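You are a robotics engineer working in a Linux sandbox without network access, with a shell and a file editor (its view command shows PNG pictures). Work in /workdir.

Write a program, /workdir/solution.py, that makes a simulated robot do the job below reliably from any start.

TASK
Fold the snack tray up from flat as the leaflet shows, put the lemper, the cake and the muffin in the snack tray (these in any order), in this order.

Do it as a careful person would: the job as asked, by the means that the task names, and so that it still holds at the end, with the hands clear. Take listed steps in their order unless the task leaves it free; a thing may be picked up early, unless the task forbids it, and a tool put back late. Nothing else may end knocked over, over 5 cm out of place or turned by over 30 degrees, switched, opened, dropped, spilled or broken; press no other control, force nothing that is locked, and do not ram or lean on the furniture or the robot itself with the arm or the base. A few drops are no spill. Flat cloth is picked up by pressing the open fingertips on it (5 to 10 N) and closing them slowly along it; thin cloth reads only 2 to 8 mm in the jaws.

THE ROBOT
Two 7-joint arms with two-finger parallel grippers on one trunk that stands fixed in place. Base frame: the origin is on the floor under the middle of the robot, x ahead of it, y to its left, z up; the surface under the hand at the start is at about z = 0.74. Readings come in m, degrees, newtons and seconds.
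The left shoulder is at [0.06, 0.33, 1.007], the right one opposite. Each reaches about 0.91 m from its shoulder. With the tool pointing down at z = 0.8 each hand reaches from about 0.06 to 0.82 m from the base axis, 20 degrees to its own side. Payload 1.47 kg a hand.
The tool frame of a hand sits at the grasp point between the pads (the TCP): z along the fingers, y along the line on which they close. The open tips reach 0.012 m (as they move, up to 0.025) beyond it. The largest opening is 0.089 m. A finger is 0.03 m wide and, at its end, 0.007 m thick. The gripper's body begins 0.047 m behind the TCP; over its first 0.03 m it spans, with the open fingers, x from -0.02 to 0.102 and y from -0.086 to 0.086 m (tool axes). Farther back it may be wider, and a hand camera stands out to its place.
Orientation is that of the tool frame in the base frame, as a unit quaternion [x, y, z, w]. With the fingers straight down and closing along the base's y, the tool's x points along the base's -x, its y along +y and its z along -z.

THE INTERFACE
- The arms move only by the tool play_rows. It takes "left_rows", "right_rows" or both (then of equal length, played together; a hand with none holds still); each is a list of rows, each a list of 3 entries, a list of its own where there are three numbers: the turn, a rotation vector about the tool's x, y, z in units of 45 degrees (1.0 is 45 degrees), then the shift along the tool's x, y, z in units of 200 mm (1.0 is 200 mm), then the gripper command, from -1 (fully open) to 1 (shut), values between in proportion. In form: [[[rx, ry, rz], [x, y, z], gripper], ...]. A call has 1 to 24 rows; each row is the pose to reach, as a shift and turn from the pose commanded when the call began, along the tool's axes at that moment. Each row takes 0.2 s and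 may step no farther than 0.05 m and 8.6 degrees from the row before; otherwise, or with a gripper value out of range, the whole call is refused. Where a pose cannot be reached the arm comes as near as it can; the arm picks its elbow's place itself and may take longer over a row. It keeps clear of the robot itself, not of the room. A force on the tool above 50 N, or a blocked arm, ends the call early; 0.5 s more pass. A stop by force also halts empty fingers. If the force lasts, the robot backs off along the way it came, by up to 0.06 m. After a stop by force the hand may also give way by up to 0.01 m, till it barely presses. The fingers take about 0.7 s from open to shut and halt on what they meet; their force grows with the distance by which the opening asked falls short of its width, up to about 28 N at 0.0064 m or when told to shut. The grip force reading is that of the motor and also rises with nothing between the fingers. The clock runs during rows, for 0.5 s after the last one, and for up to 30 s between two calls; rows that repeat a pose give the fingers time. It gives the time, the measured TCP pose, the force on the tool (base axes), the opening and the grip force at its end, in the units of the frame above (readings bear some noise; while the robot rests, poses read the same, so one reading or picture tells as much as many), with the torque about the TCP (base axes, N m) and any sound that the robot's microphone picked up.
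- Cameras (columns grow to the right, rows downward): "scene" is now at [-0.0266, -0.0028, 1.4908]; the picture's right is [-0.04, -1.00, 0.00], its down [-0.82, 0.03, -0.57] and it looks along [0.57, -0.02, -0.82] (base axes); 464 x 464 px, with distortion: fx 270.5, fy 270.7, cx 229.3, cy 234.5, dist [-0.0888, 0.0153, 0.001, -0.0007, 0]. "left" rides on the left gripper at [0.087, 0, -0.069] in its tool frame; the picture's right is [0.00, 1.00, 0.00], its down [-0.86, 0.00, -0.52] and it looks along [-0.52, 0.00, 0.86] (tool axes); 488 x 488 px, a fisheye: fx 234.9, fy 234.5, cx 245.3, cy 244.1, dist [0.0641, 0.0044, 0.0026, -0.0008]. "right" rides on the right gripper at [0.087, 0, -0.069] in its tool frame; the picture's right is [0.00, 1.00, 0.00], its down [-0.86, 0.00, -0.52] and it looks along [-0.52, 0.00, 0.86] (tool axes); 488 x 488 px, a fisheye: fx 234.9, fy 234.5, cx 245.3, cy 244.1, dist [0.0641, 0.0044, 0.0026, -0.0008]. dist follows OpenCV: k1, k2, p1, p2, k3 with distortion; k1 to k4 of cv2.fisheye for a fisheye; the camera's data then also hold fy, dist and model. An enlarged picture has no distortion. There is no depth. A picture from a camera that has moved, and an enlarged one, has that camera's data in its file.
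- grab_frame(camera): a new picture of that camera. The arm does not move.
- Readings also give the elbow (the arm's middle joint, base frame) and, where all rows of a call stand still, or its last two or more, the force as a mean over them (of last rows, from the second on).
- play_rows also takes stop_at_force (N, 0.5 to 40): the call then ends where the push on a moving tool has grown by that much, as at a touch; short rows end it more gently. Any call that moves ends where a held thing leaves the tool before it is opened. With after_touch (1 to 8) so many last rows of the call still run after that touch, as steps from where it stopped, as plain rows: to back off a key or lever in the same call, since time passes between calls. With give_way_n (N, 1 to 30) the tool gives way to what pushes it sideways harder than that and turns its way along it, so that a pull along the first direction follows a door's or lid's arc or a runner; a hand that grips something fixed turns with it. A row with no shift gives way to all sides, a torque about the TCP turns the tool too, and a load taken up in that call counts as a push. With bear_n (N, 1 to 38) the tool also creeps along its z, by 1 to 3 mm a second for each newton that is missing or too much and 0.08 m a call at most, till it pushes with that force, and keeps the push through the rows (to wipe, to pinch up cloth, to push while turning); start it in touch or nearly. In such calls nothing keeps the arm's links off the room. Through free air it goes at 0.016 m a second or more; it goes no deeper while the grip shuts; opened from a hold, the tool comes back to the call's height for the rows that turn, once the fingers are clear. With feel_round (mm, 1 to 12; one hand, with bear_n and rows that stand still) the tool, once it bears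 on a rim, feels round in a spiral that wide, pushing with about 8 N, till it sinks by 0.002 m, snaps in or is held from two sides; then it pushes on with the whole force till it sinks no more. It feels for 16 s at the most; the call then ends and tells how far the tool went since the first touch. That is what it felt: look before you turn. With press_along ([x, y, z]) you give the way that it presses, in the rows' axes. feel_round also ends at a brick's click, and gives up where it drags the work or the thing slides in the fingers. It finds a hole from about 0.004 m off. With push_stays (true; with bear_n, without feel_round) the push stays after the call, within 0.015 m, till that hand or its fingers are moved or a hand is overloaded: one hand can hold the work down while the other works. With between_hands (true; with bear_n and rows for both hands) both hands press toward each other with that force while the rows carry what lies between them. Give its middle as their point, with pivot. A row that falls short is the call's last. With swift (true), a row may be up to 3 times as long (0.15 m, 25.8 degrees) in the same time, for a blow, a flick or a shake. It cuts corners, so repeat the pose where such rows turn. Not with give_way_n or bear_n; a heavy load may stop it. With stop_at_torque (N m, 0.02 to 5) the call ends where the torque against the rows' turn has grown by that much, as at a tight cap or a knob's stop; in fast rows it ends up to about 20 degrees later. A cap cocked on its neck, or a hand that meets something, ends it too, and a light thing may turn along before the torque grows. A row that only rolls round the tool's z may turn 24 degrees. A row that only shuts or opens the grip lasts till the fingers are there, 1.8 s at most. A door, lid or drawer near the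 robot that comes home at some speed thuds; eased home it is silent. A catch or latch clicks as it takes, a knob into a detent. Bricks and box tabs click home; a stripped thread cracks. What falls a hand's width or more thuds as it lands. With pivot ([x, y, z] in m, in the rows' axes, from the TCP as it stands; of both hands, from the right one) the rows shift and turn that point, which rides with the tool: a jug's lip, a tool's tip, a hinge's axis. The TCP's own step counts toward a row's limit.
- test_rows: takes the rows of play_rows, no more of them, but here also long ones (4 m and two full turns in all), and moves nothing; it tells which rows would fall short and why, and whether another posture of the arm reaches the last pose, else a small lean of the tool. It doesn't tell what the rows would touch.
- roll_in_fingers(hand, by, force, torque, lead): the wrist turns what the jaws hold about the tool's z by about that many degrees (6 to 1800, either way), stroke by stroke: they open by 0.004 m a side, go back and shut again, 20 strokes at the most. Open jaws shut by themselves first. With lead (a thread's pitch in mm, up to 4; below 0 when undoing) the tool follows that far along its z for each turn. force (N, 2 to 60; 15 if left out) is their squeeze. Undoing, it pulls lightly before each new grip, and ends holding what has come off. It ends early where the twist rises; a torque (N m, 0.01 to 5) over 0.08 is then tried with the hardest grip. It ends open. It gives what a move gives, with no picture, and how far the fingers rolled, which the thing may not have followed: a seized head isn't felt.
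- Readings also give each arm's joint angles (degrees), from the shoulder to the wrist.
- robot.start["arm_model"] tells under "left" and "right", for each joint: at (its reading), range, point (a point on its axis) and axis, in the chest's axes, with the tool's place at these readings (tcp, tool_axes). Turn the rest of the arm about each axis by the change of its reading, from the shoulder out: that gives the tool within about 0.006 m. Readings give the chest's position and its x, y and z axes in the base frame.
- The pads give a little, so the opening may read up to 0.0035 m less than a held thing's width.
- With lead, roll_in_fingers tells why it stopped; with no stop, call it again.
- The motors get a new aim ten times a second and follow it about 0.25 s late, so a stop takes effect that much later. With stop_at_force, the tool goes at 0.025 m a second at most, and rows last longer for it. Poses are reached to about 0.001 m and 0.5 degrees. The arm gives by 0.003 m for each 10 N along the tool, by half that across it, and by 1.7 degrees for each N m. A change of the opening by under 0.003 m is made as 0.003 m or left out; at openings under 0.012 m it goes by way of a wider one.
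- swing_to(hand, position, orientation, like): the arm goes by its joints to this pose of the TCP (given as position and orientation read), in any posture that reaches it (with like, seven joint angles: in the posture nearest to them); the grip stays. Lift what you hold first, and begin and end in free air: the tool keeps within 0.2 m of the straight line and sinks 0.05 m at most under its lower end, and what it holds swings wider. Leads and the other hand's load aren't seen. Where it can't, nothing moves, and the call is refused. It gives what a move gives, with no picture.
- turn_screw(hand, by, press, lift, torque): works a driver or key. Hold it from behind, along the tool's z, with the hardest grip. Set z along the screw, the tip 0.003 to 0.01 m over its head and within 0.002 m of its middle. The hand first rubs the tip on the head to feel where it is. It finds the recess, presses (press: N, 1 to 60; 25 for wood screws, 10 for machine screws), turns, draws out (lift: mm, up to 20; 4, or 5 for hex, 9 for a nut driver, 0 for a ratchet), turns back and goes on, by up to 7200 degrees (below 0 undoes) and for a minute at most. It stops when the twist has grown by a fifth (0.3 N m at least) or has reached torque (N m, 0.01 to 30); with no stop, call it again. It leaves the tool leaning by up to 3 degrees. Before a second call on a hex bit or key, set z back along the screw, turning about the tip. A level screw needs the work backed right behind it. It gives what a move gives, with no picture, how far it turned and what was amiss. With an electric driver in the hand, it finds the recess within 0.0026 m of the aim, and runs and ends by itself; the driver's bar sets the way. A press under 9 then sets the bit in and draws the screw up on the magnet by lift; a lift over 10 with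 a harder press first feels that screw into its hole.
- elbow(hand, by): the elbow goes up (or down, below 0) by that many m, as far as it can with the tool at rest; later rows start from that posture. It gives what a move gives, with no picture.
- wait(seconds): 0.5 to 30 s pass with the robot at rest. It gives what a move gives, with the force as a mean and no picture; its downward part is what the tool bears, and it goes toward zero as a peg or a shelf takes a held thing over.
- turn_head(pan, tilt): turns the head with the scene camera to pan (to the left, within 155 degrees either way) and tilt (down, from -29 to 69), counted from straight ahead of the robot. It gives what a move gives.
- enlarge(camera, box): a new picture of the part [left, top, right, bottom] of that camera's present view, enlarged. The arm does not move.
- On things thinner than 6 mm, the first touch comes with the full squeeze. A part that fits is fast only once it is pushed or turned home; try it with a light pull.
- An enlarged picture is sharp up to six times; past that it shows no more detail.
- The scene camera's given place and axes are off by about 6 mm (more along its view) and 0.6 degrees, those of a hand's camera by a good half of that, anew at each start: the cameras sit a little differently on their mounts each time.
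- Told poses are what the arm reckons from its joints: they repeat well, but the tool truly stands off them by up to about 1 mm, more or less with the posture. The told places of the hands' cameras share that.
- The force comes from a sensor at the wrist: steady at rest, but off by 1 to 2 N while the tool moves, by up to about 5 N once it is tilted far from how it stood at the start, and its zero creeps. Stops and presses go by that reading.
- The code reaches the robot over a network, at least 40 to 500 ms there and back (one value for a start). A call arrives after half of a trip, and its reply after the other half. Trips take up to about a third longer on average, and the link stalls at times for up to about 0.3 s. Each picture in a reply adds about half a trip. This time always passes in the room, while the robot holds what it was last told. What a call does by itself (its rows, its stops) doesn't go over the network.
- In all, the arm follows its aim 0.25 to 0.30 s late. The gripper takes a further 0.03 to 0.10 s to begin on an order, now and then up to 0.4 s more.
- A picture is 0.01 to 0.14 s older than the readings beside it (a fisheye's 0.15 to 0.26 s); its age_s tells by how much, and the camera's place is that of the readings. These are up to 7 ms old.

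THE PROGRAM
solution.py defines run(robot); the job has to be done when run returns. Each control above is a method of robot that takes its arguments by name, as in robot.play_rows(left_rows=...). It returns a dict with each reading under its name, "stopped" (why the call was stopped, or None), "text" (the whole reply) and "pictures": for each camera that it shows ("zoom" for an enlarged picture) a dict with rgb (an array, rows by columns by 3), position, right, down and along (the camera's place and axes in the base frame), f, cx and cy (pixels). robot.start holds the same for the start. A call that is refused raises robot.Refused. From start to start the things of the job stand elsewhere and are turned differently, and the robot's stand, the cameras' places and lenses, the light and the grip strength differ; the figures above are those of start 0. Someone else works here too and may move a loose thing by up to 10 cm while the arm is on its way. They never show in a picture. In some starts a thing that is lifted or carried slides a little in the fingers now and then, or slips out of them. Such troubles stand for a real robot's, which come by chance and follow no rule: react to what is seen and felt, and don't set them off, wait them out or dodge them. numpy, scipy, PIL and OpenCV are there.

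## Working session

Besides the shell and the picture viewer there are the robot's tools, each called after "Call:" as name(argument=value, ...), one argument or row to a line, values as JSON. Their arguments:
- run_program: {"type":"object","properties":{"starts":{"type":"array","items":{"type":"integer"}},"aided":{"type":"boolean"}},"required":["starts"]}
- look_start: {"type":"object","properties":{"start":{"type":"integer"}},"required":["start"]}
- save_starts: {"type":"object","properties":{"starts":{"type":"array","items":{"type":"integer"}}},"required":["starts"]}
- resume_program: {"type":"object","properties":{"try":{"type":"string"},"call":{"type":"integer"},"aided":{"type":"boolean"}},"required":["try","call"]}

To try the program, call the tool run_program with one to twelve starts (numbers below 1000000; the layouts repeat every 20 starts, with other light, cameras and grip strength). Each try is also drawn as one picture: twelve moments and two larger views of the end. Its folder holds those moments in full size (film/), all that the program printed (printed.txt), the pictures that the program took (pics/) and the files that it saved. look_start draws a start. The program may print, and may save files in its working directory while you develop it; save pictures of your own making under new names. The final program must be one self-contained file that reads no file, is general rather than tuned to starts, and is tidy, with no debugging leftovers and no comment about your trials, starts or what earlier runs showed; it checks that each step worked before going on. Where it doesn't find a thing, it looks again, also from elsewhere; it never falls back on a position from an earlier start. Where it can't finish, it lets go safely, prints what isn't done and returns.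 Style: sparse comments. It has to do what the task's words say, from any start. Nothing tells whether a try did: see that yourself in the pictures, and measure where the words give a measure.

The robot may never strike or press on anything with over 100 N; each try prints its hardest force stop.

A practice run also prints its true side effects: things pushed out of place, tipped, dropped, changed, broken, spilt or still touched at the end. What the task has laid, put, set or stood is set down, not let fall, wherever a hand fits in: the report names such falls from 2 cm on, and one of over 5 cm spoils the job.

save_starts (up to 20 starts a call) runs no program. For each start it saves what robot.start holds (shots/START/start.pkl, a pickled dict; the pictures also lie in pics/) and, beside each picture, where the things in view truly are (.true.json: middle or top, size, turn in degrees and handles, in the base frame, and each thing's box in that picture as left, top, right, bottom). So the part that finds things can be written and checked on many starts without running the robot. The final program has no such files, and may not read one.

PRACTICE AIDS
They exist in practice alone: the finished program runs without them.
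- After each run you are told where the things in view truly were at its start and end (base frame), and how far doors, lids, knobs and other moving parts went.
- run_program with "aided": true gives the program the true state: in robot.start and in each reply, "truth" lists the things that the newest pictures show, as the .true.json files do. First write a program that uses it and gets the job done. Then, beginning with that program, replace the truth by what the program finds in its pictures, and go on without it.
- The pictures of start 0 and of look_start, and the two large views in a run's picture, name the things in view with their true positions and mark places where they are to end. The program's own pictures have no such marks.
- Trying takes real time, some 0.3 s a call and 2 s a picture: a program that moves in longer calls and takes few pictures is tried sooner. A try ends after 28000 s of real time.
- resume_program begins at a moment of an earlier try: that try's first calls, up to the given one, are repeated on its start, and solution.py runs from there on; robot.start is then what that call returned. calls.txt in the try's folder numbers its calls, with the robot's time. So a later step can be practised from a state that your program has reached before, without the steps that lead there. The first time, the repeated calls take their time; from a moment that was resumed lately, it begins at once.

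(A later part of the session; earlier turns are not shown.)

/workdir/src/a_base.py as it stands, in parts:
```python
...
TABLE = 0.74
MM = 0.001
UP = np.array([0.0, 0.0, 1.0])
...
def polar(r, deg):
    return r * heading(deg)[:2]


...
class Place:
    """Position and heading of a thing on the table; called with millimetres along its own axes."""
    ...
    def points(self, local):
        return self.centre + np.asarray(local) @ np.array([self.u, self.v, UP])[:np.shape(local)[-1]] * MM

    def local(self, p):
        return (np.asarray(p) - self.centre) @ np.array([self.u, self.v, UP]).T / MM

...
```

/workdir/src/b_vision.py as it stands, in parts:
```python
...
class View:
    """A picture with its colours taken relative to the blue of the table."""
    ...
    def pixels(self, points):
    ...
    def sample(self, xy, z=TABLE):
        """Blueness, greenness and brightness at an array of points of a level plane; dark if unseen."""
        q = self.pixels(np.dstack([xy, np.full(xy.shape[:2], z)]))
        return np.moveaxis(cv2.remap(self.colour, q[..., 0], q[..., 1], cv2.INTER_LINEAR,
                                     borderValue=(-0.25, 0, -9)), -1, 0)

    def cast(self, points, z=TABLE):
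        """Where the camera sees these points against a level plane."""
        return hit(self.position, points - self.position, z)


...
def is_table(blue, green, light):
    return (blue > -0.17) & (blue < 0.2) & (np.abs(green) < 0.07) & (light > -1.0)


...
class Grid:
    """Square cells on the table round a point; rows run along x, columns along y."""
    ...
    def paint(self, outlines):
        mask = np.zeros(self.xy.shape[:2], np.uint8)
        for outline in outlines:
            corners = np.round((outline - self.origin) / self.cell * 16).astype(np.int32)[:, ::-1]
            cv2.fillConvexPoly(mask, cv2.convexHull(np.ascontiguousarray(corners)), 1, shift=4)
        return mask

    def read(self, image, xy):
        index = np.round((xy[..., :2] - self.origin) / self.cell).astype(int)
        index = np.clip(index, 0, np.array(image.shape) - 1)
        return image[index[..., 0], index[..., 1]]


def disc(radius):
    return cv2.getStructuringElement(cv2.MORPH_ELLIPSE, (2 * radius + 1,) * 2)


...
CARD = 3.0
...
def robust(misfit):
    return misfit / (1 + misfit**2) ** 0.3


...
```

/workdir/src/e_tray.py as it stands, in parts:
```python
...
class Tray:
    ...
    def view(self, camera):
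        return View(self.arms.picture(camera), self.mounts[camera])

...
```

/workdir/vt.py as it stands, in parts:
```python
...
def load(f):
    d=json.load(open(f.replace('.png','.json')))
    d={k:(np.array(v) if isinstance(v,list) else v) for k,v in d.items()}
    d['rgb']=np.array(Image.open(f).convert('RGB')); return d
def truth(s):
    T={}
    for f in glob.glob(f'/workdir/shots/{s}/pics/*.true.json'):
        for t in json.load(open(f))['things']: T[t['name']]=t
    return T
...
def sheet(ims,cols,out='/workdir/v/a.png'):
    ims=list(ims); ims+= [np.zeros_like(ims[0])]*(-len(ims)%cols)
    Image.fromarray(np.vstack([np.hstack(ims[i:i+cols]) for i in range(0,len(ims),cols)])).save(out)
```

View /workdir/v/a.png

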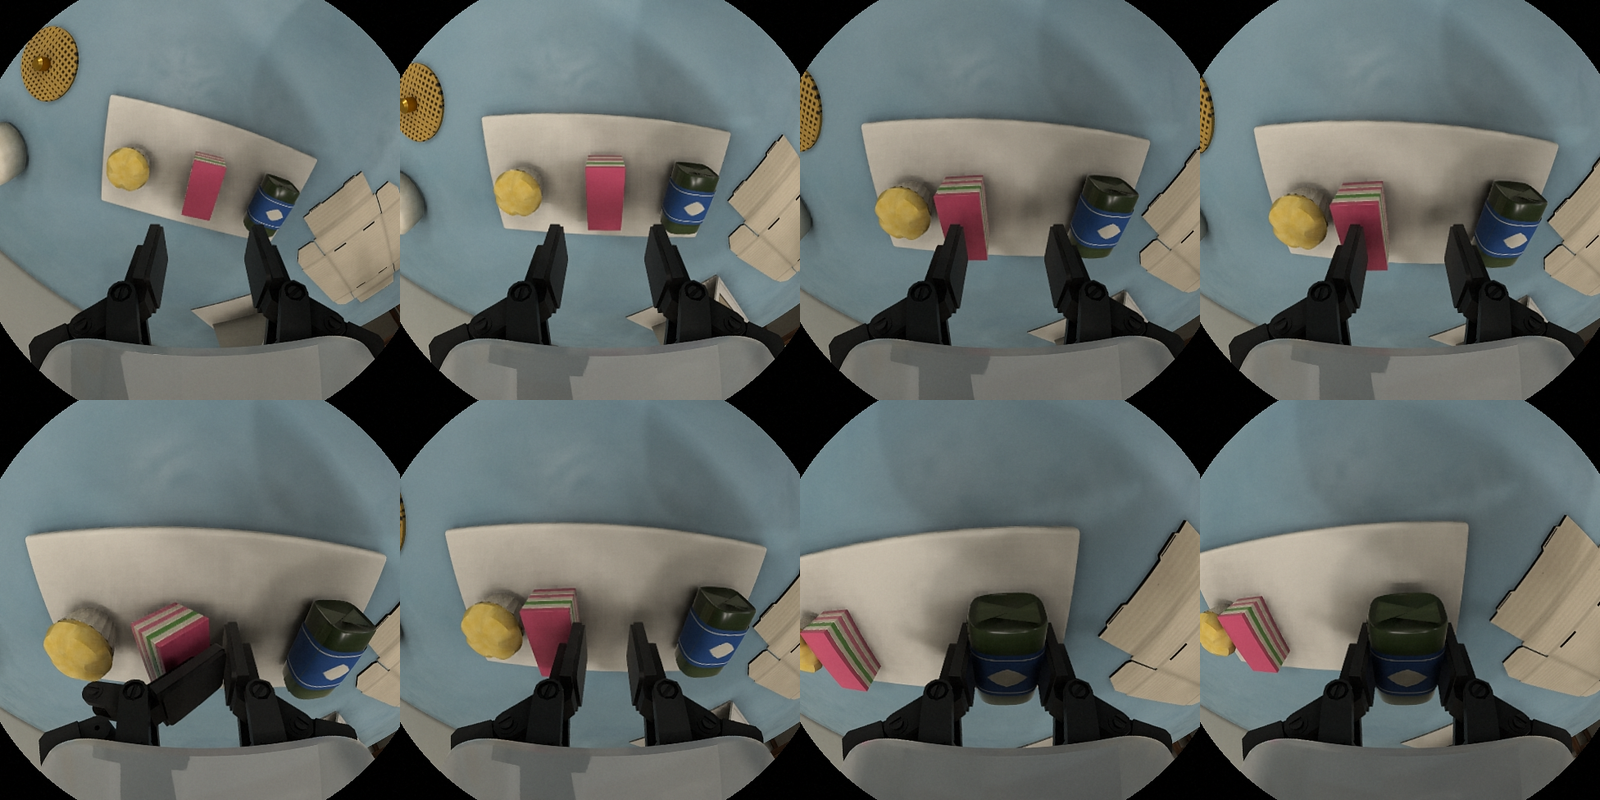

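```bash
cd /workdir && cat > src/g_snack.py <<'E'
# ---------------------------------------------------------------- finding the snacks

def ring(a, b, corner, z):
    """A level outline with half sizes a and b and round corners."""
    ways = np.array([polar(1, deg) for deg in np.arange(7.5, 360, 15)])
    return np.c_[np.sign(ways) * (a - corner, b - corner) + ways * corner, np.full(len(ways), z)]


def is_pink(blue, green, light):
    return (green < -0.16) & (blue < -0.3) & (light > -1.6)


def is_yellow(blue, green, light):
    return (blue < -0.68) & (green > 0.03) & (light > -1.3)


def is_leaf_or_band(blue, green, light):
    return (green > 0.04) & (light < -0.7) & (blue > -0.68) & (blue < 0.1) | (blue > 0.25)


# Millimetres; `shape` outlines the part that has the colours.
Snack = namedtuple('Snack', 'length width colours shape')
SNACKS = {
    'cake': Snack(60, 30, is_pink, ring(30, 15, 1, 32)),
    'lemper': Snack(60, 38, is_leaf_or_band, np.vstack([ring(26, 12, 4, 34), ring(30, 19, 6, 24), ring(30, 19, 6, 10), ring(26, 12, 4, 0)])),
    'muffin': Snack(44, 44, is_yellow, np.vstack([ring(8, 8, 8, 36), ring(17, 17, 17, 32), ring(22, 22, 22, 24), ring(20, 20, 20, 20)])),
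}
BOARD, TALLEST = 9, 36
INSIDE = np.array([90.5, 55.0])
Sighting = namedtuple('Sighting', 'place floor match')
WAYS = np.array([polar(1, deg) for deg in range(0, 360, 15)]).T


def blobs(view, snack, grid, level):
    """The outlines of the patches that have a snack's colours and about its size."""
    mask = snack.colours(*view.sample(grid.xy, level)).astype(np.uint8)
    mask = cv2.morphologyEx(cv2.morphologyEx(mask, cv2.MORPH_OPEN, disc(1)), cv2.MORPH_CLOSE, disc(1 if snack.colours is is_pink else 2))
    contours = cv2.findContours(cv2.morphologyEx(mask, cv2.MORPH_OPEN, disc(3)), cv2.RETR_EXTERNAL, cv2.CHAIN_APPROX_NONE)[0]
    return [grid.xy[c[:, 0, 1], c[:, 0, 0]] for c in contours if 400 < cv2.contourArea(c) < 7000]


def fit_snack(view, snack, blob, level, floor):
    """Where a snack that stands `floor` mm above the table would cover a patch, and how well."""
    def outline(x):
        return view.cast(Place(*blob.mean(0) + x[:2] * MM, x[2]).points(snack.shape + UP * floor), level)

    def misfit(x):
        return robust(((outline(x) @ WAYS).max(0) - (blob @ WAYS).max(0)) / MM - 0.5)

    shift = (blob.mean(0) - outline(np.zeros(3)).mean(0)) / MM
    x = min((np.r_[shift, yaw] for yaw in range(0, 180, 15)), key=lambda x: (misfit(x)**2).sum())
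    x = least_squares(misfit, x, max_nfev=20).x
    grid = Grid(blob.mean(0), 0.08, MM)
    model, seen = grid.paint([outline(x)]), grid.paint([blob])
    return Sighting(Place(*blob.mean(0) + x[:2] * MM, x[2]), floor, (model & seen).sum() / (model | seen).sum())
E
cat > t.py <<'E'
exec(open('vt.py').read()); exec(open('src/g_snack.py').read())
ims=[]
for s in range(20):
    T=truth(s)
    for cam in ('right',):
        v=View(load(f'shots/{s}/pics/000_{cam}.png')); level=TABLE+0.033
        grid=Grid(v.position,0.35,MM); line=f'{s} {cam} h={v.position[2]-TABLE:.2f}'
        im=v.pic['rgb'].copy()
        for n,sn in SNACKS.items():
            t0=time.time()
            fits=sorted([fit_snack(v,sn,b,level,9) for b in blobs(v,sn,grid,level)],key=lambda f:-f.match)
            line+=f' | {n}'
            for f in fits[:2]:
                e=(f.place.centre-T[n]['centre'])[:2]*1000; dy=(f.place.yaw-T[n]['yaw']-(90 if n=='lemper' else 0)+90)%180-90
                line+=f' [{e[0]:.0f} {e[1]:.0f} {dy if n!="muffin" else 0:.0f} m{f.match:.2f}]'
                q=v.pixels(f.place.points(sn.shape+UP*9)); cv2.polylines(im,[cv2.convexHull(np.round(q*16).astype(np.int32))],True,(255,0,0),1,cv2.LINE_AA,4)
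        print(line); ims.append(cv2.resize(im,(360,360),interpolation=cv2.INTER_AREA))
sheet(ims,5)
E
time python3 t.py
```

```text
0 right h=0.37 | cake [-2 1 2 m0.90] | lemper [0 0 4 m0.61] | muffin [-1 0 0 m0.95] [95 -210 0 m0.35]
1 right h=0.31 | cake [-1 4 1 m0.91] | lemper [0 5 13 m0.62] | muffin [1 4 0 m0.96] [44 -228 0 m0.33]
2 right h=0.32 | cake [3 -1 -0 m0.94] | lemper [4 -1 1 m0.94] | muffin [4 -1 0 m0.97] [126 -146 0 m0.37]
3 right h=0.41 | cake [-4 0 2 m0.91] | lemper [-2 0 2 m0.92] | muffin [-4 -0 0 m0.83] [-3 -220 0 m0.36]
4 right h=0.38 | cake [-1 -1 5 m0.82] | lemper [2 -0 -0 m0.74] | muffin [0 -1 0 m0.96] [84 -153 0 m0.34]
5 right h=0.34 | cake [-1 1 -0 m0.96] | lemper [-10 2 3 m0.68] | muffin [1 0 0 m0.95] [-4 -251 0 m0.36]
6 right h=0.34 | cake [-1 -1 -1 m0.88] | lemper [1 -1 -1 m0.92] | muffin [2 -0 0 m0.95] [59 -187 0 m0.36]
7 right h=0.33 | cake [-0 -2 1 m0.90] | lemper [2 -2 2 m0.96] | muffin [1 -3 0 m0.92] [0 -176 0 m0.41]
8 right h=0.41 | cake [-1 0 -2 m0.88] | lemper [-0 -0 1 m0.91] | muffin [1 -1 0 m0.95] [-26 -178 0 m0.33]
9 right h=0.41 | cake [-2 -1 1 m0.88] | lemper [4 0 -11 m0.73] | muffin [0 -1 0 m0.96] [202 -198 0 m0.42]
10 right h=0.32 | cake [-5 -4 -2 m0.84] | lemper [-2 -3 1 m0.89] | muffin [-93 -141 0 m0.39]
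11 right h=0.40 | cake [0 -5 -0 m0.88] | lemper [-5 -7 27 m0.69] | muffin [0 -5 0 m0.81] [-49 -105 0 m0.38]
12 right h=0.33 | cake [-4 -2 0 m0.96] | lemper [-3 -4 8 m0.58] | muffin [-5 -0 0 m0.91] [66 -129 0 m0.37]
13 right h=0.39 | cake [-1 0 1 m0.86] | lemper [0 1 -1 m0.93] | muffin [1 0 0 m0.94] [57 -286 0 m0.37]
14 right h=0.40 | cake [-4 -2 -2 m0.86] | lemper [2 -4 57 m0.69] | muffin [-2 -2 0 m0.92] [-43 -166 0 m0.37]
15 right h=0.37 | cake [-6 -5 1 m0.91] | lemper [-4 -6 -0 m0.93] | muffin [-6 -5 0 m0.97] [28 -259 0 m0.34]
16 right h=0.34 | cake [-2 4 -1 m0.89] | lemper [-1 4 1 m0.86] | muffin [1 4 0 m0.96] [62 -105 0 m0.36]
17 right h=0.31 | cake [2 -0 -2 m0.92] | lemper [3 0 -3 m0.92] | muffin [2 -1 0 m0.96] [112 -90 0 m0.37]
18 right h=0.38 | cake [-2 3 1 m0.84] | lemper [-4 4 3 m0.90] | muffin [0 2 0 m0.95] [-39 -129 0 m0.35]
19 right h=0.34 | cake [-0 -2 -0 m0.95] | lemper [2 -3 -2 m0.96] | muffin [-1 -3 0 m0.93] [125 -271 0 m0.36]
real	0m5.306s
user	0m4.804s
sys	0m0.687s
```

View /workdir/v/a.png

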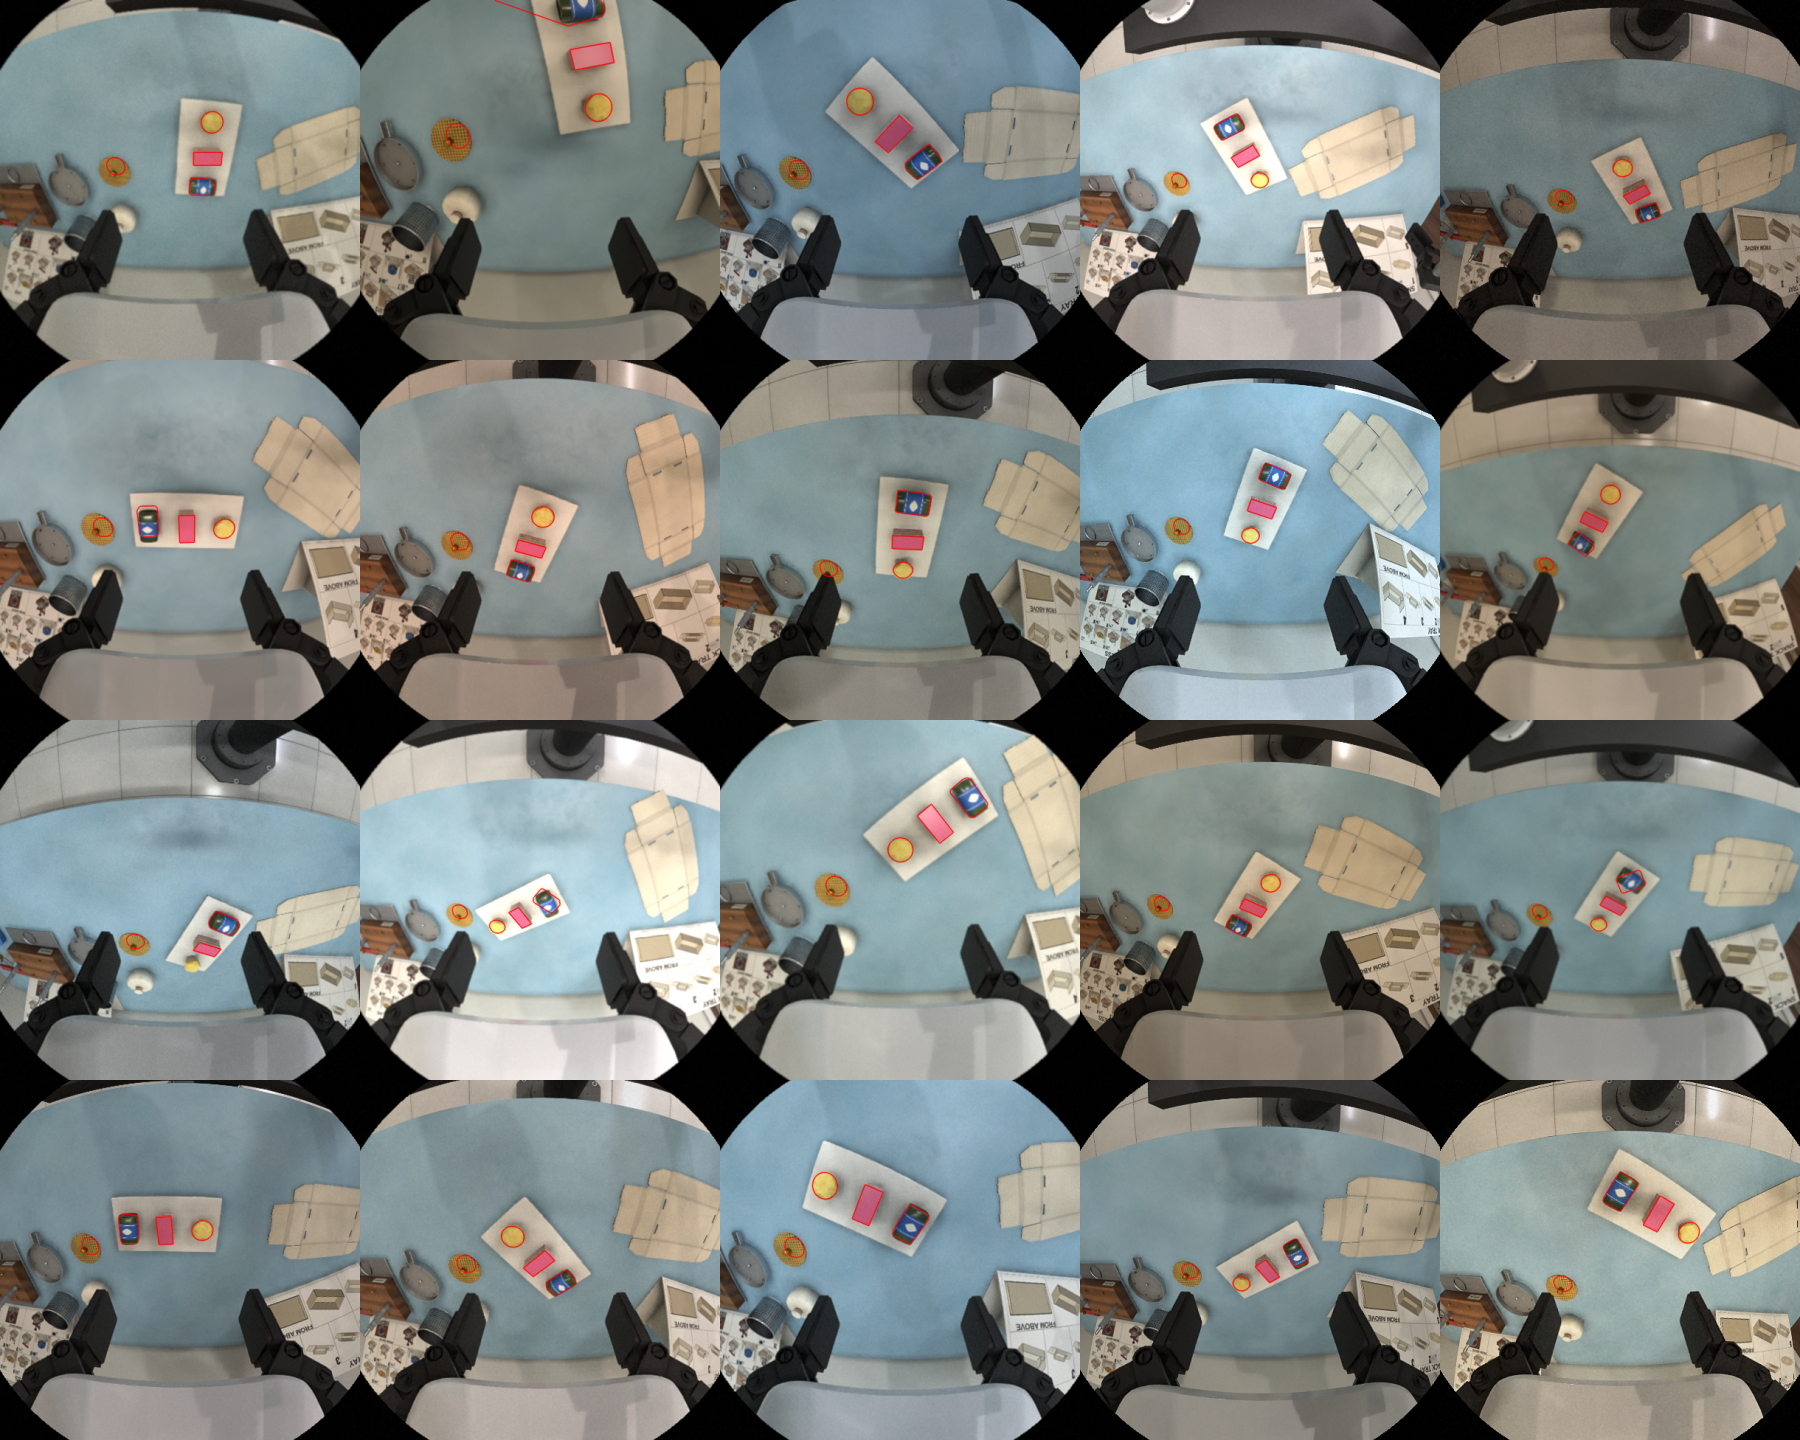

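```bash
cd /workdir && python3 - <<'E'
import re
s=open('src/g_snack.py').read()
s=s[:s.index("# Millimetres; `shape`")]+'''# Millimetres. `shape` outlines the part that has the colours, which show gaps of up to twice `seam`.
Snack = namedtuple('Snack', 'length width squeeze colours seam shape')
SNACKS = {
    'cake': Snack(60, 30, 2.5, is_pink, 0, ring(30, 15, 1, 32)),
    'lemper': Snack(60, 38, 2.5, is_leaf_or_band, 4,
                    np.vstack([ring(26, 12, 4, 34), ring(30, 19, 6, 24), ring(30, 19, 6, 10), ring(26, 12, 4, 0)])),
    'muffin': Snack(44, 44, 4.0, is_yellow, 1,
                    np.vstack([ring(8, 8, 8, 36), ring(17, 17, 17, 32), ring(22, 22, 22, 24), ring(20, 20, 20, 20)])),
}
BOARD, TALLEST, RIM = 9, 36, 51
INSIDE = np.array([90.5, 55.0])
WAYS = np.array([polar(1, deg) for deg in range(0, 360, 15)]).T
Sighting = namedtuple('Sighting', 'place floor match')


def patches(view, snack, grid, level):
    """The outlines of the patches that have a snack's colours and about its size."""
    mask = snack.colours(*view.sample(grid.xy, level)).astype(np.uint8)
    for change, radius in ((cv2.MORPH_OPEN, 1), (cv2.MORPH_CLOSE, snack.seam), (cv2.MORPH_OPEN, 3)):
        mask = cv2.morphologyEx(mask, change, disc(radius))
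    contours = cv2.findContours(mask, cv2.RETR_EXTERNAL, cv2.CHAIN_APPROX_NONE)[0]
    return [grid.xy[c[:, 0, 1], c[:, 0, 0]] for c in contours if 400 < cv2.contourArea(c) < 7000]


def fit_snack(view, snack, patch, level, floor):
    """Where a snack that stands `floor` mm above the table would cover a patch, and how well."""
    middle = patch.mean(0)

    def place(x):
        return Place(*middle + x[:2] * MM, x[2])

    def outline(x):
        return view.cast(place(x).points(snack.shape + UP * floor), level)

    def misfit(x):
        return robust(((outline(x) @ WAYS).max(0) - (patch @ WAYS).max(0)) / MM - 0.5)

    shift = (middle - outline(np.zeros(3)).mean(0)) / MM
    x = min((np.r_[shift, yaw] for yaw in range(0, 180, 15)), key=lambda x: (misfit(x)**2).sum())
    x = least_squares(misfit, x, max_nfev=20).x
    grid = Grid(middle, 0.08, MM)
    model, seen = grid.paint([outline(x)]), grid.paint([patch])
    return Sighting(place(x), floor, (model & seen).sum() / (model | seen).sum())


def in_tray(tray, place):
    return (np.abs(tray.place.local(place.centre)[:2]) < INSIDE).all()


def sight(tray, view, name, floor=None):
    """The best sighting of a snack in a view, or None. If not given, its floor is the board, the table or the tray."""
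    snack, level = SNACKS[name], TABLE + ((floor or BOARD) + 24) * MM
    found = [(fit_snack(view, snack, patch, level, floor or BOARD), patch)
             for patch in patches(view, snack, Grid(view.position, 0.33, MM), level)]
    best, patch = max(found, key=lambda pair: pair[0].match, default=(None, None))
    if best is None or best.match < 0.55:
        return None
    if floor is None:
        around = best.place.points(ring(snack.length / 2 + 5, snack.width / 2 + 5, 15, 0))
        if in_tray(tray, best.place):
            return fit_snack(view, snack, patch, level, CARD)
        if is_table(*view.sample(around[None, :, :2])).mean() > 0.45:
            return fit_snack(view, snack, patch, level, 0)
    return best
'''
open('src/g_snack.py','w').write(s)
E
sed -i 's/blobs(/patches(/' t.py; python3 t.py | sed -E 's/\| cake.*\| lemper/lemper/; s/\| muffin.*//' | paste - - 
cat > t2.py <<'E'
exec(open('vt.py').read()); exec(open('src/g_snack.py').read())
class Tr: place=Place(0.427,0.116,94)
ims=[]
for f in ['040_start18/pics/%03d'%k for k in (8,10,14,18)]+['039_start18/pics/%03d'%k for k in (29,33,47,50)]:
    v=View(load(f'runs/{f}_right.png')); im=v.pic['rgb'].copy(); line=f+f' {v.position}'
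    for n,sn in SNACKS.items():
        s=sight(Tr,v,n)
        if s:
            line+=f' | {n} {s.place.xyw} {s.floor} {s.match:.2f}'
            q=v.pixels(s.place.points(sn.shape+UP*s.floor)); cv2.polylines(im,[cv2.convexHull(np.round(q*16).astype(np.int32))],True,(255,0,0),1,cv2.LINE_AA,4)
        m=sn.colours(*np.moveaxis(v.colour,-1,0)); im[m&(np.indices(m.shape).sum(0)%4==0)]=(255,255,255)
    print(line); ims.append(im[100:400])
sheet(ims,4)
E
python3 t2.py
```

```text
0 right h=0.37 lemper [-1 1 6 m0.86] 	1 right h=0.31 lemper [4 4 5 m0.61] 
2 right h=0.32 lemper [4 -1 1 m0.94] 	3 right h=0.41 lemper [-2 0 2 m0.92] 
4 right h=0.38 lemper [2 -0 -0 m0.93] 	5 right h=0.34 lemper [1 2 2 m0.91] 
6 right h=0.34 lemper [1 -1 -1 m0.92] 	7 right h=0.33 lemper [2 -2 2 m0.96] 
8 right h=0.41 lemper [-0 -0 1 m0.90] 	9 right h=0.41 lemper [-0 -1 -1 m0.91] 
10 right h=0.32 lemper [-2 -3 1 m0.89] 	11 right h=0.40 lemper [-1 -4 22 m0.72] 
12 right h=0.33 lemper [-3 -2 -6 m0.81] 	13 right h=0.39 lemper [0 1 -1 m0.93] 
14 right h=0.40 lemper [2 -3 55 m0.70] 	15 right h=0.37 lemper [-4 -6 -0 m0.92] 
16 right h=0.34 lemper [-1 4 1 m0.91] 	17 right h=0.31 lemper [3 0 -3 m0.92] 
18 right h=0.38 lemper [-3 4 2 m0.92] 	19 right h=0.34 lemper [2 -3 -2 m0.96] 
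040_start18/pics/008 [ 0.494  -0.2765  0.9477] | cake [ 0.5541 -0.2109 36.8358] 9 0.88 | lemper [ 0.5146 -0.1395 32.9877] 9 0.86 | muffin [ 0.5968 -0.2774 22.5027] 9 0.87
040_start18/pics/010 [ 0.4867 -0.2621  0.9185] | cake [ 0.5534 -0.2114 35.6895] 9 0.89 | lemper [ 0.5139 -0.1404 31.8634] 9 0.86 | muffin [ 0.596  -0.2778 22.5003] 9 0.87
040_start18/pics/014 [ 0.486  -0.2615  0.8883] | cake [ 0.5738 -0.2313 47.5704] 9 0.81 | lemper [ 0.5142 -0.1371 25.0562] 9 0.86 | muffin [ 0.5965 -0.2777 97.4941] 9 0.84
040_start18/pics/018 [ 0.4871 -0.2613  0.8698] | cake [ 0.572  -0.2313 47.1205] 9 0.81 | lemper [ 0.5094 -0.1411 27.5427] 9 0.86 | muffin [ 0.5963 -0.2774 22.4986] 9 0.84
039_start18/pics/029 [ 0.4426 -0.1887  0.8484] | cake [ 0.5826 -0.2459 35.7224] 9 0.79 | lemper [ 0.51   -0.146  32.3787] 9 0.93
039_start18/pics/033 [ 0.4428 -0.1889  0.8679] | cake [ 0.5837 -0.2461 35.9544] 9 0.82 | lemper [ 0.5356 -0.1262 17.8452] 9 0.65 | muffin [  0.6123  -0.2906 262.5961] 9 0.82
039_start18/pics/047 [ 0.6552 -0.3548  0.8462] | cake [ 0.5859 -0.2539 36.1203] 9 0.82 | muffin [ 0.6014 -0.2859 37.5   ] 9 0.81
039_start18/pics/050 [ 0.6557 -0.3547  0.8666] | lemper [ 0.5083 -0.1387 29.4394] 9 0.86 | muffin [ 0.5961 -0.4152  7.4931] 0 0.63
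```

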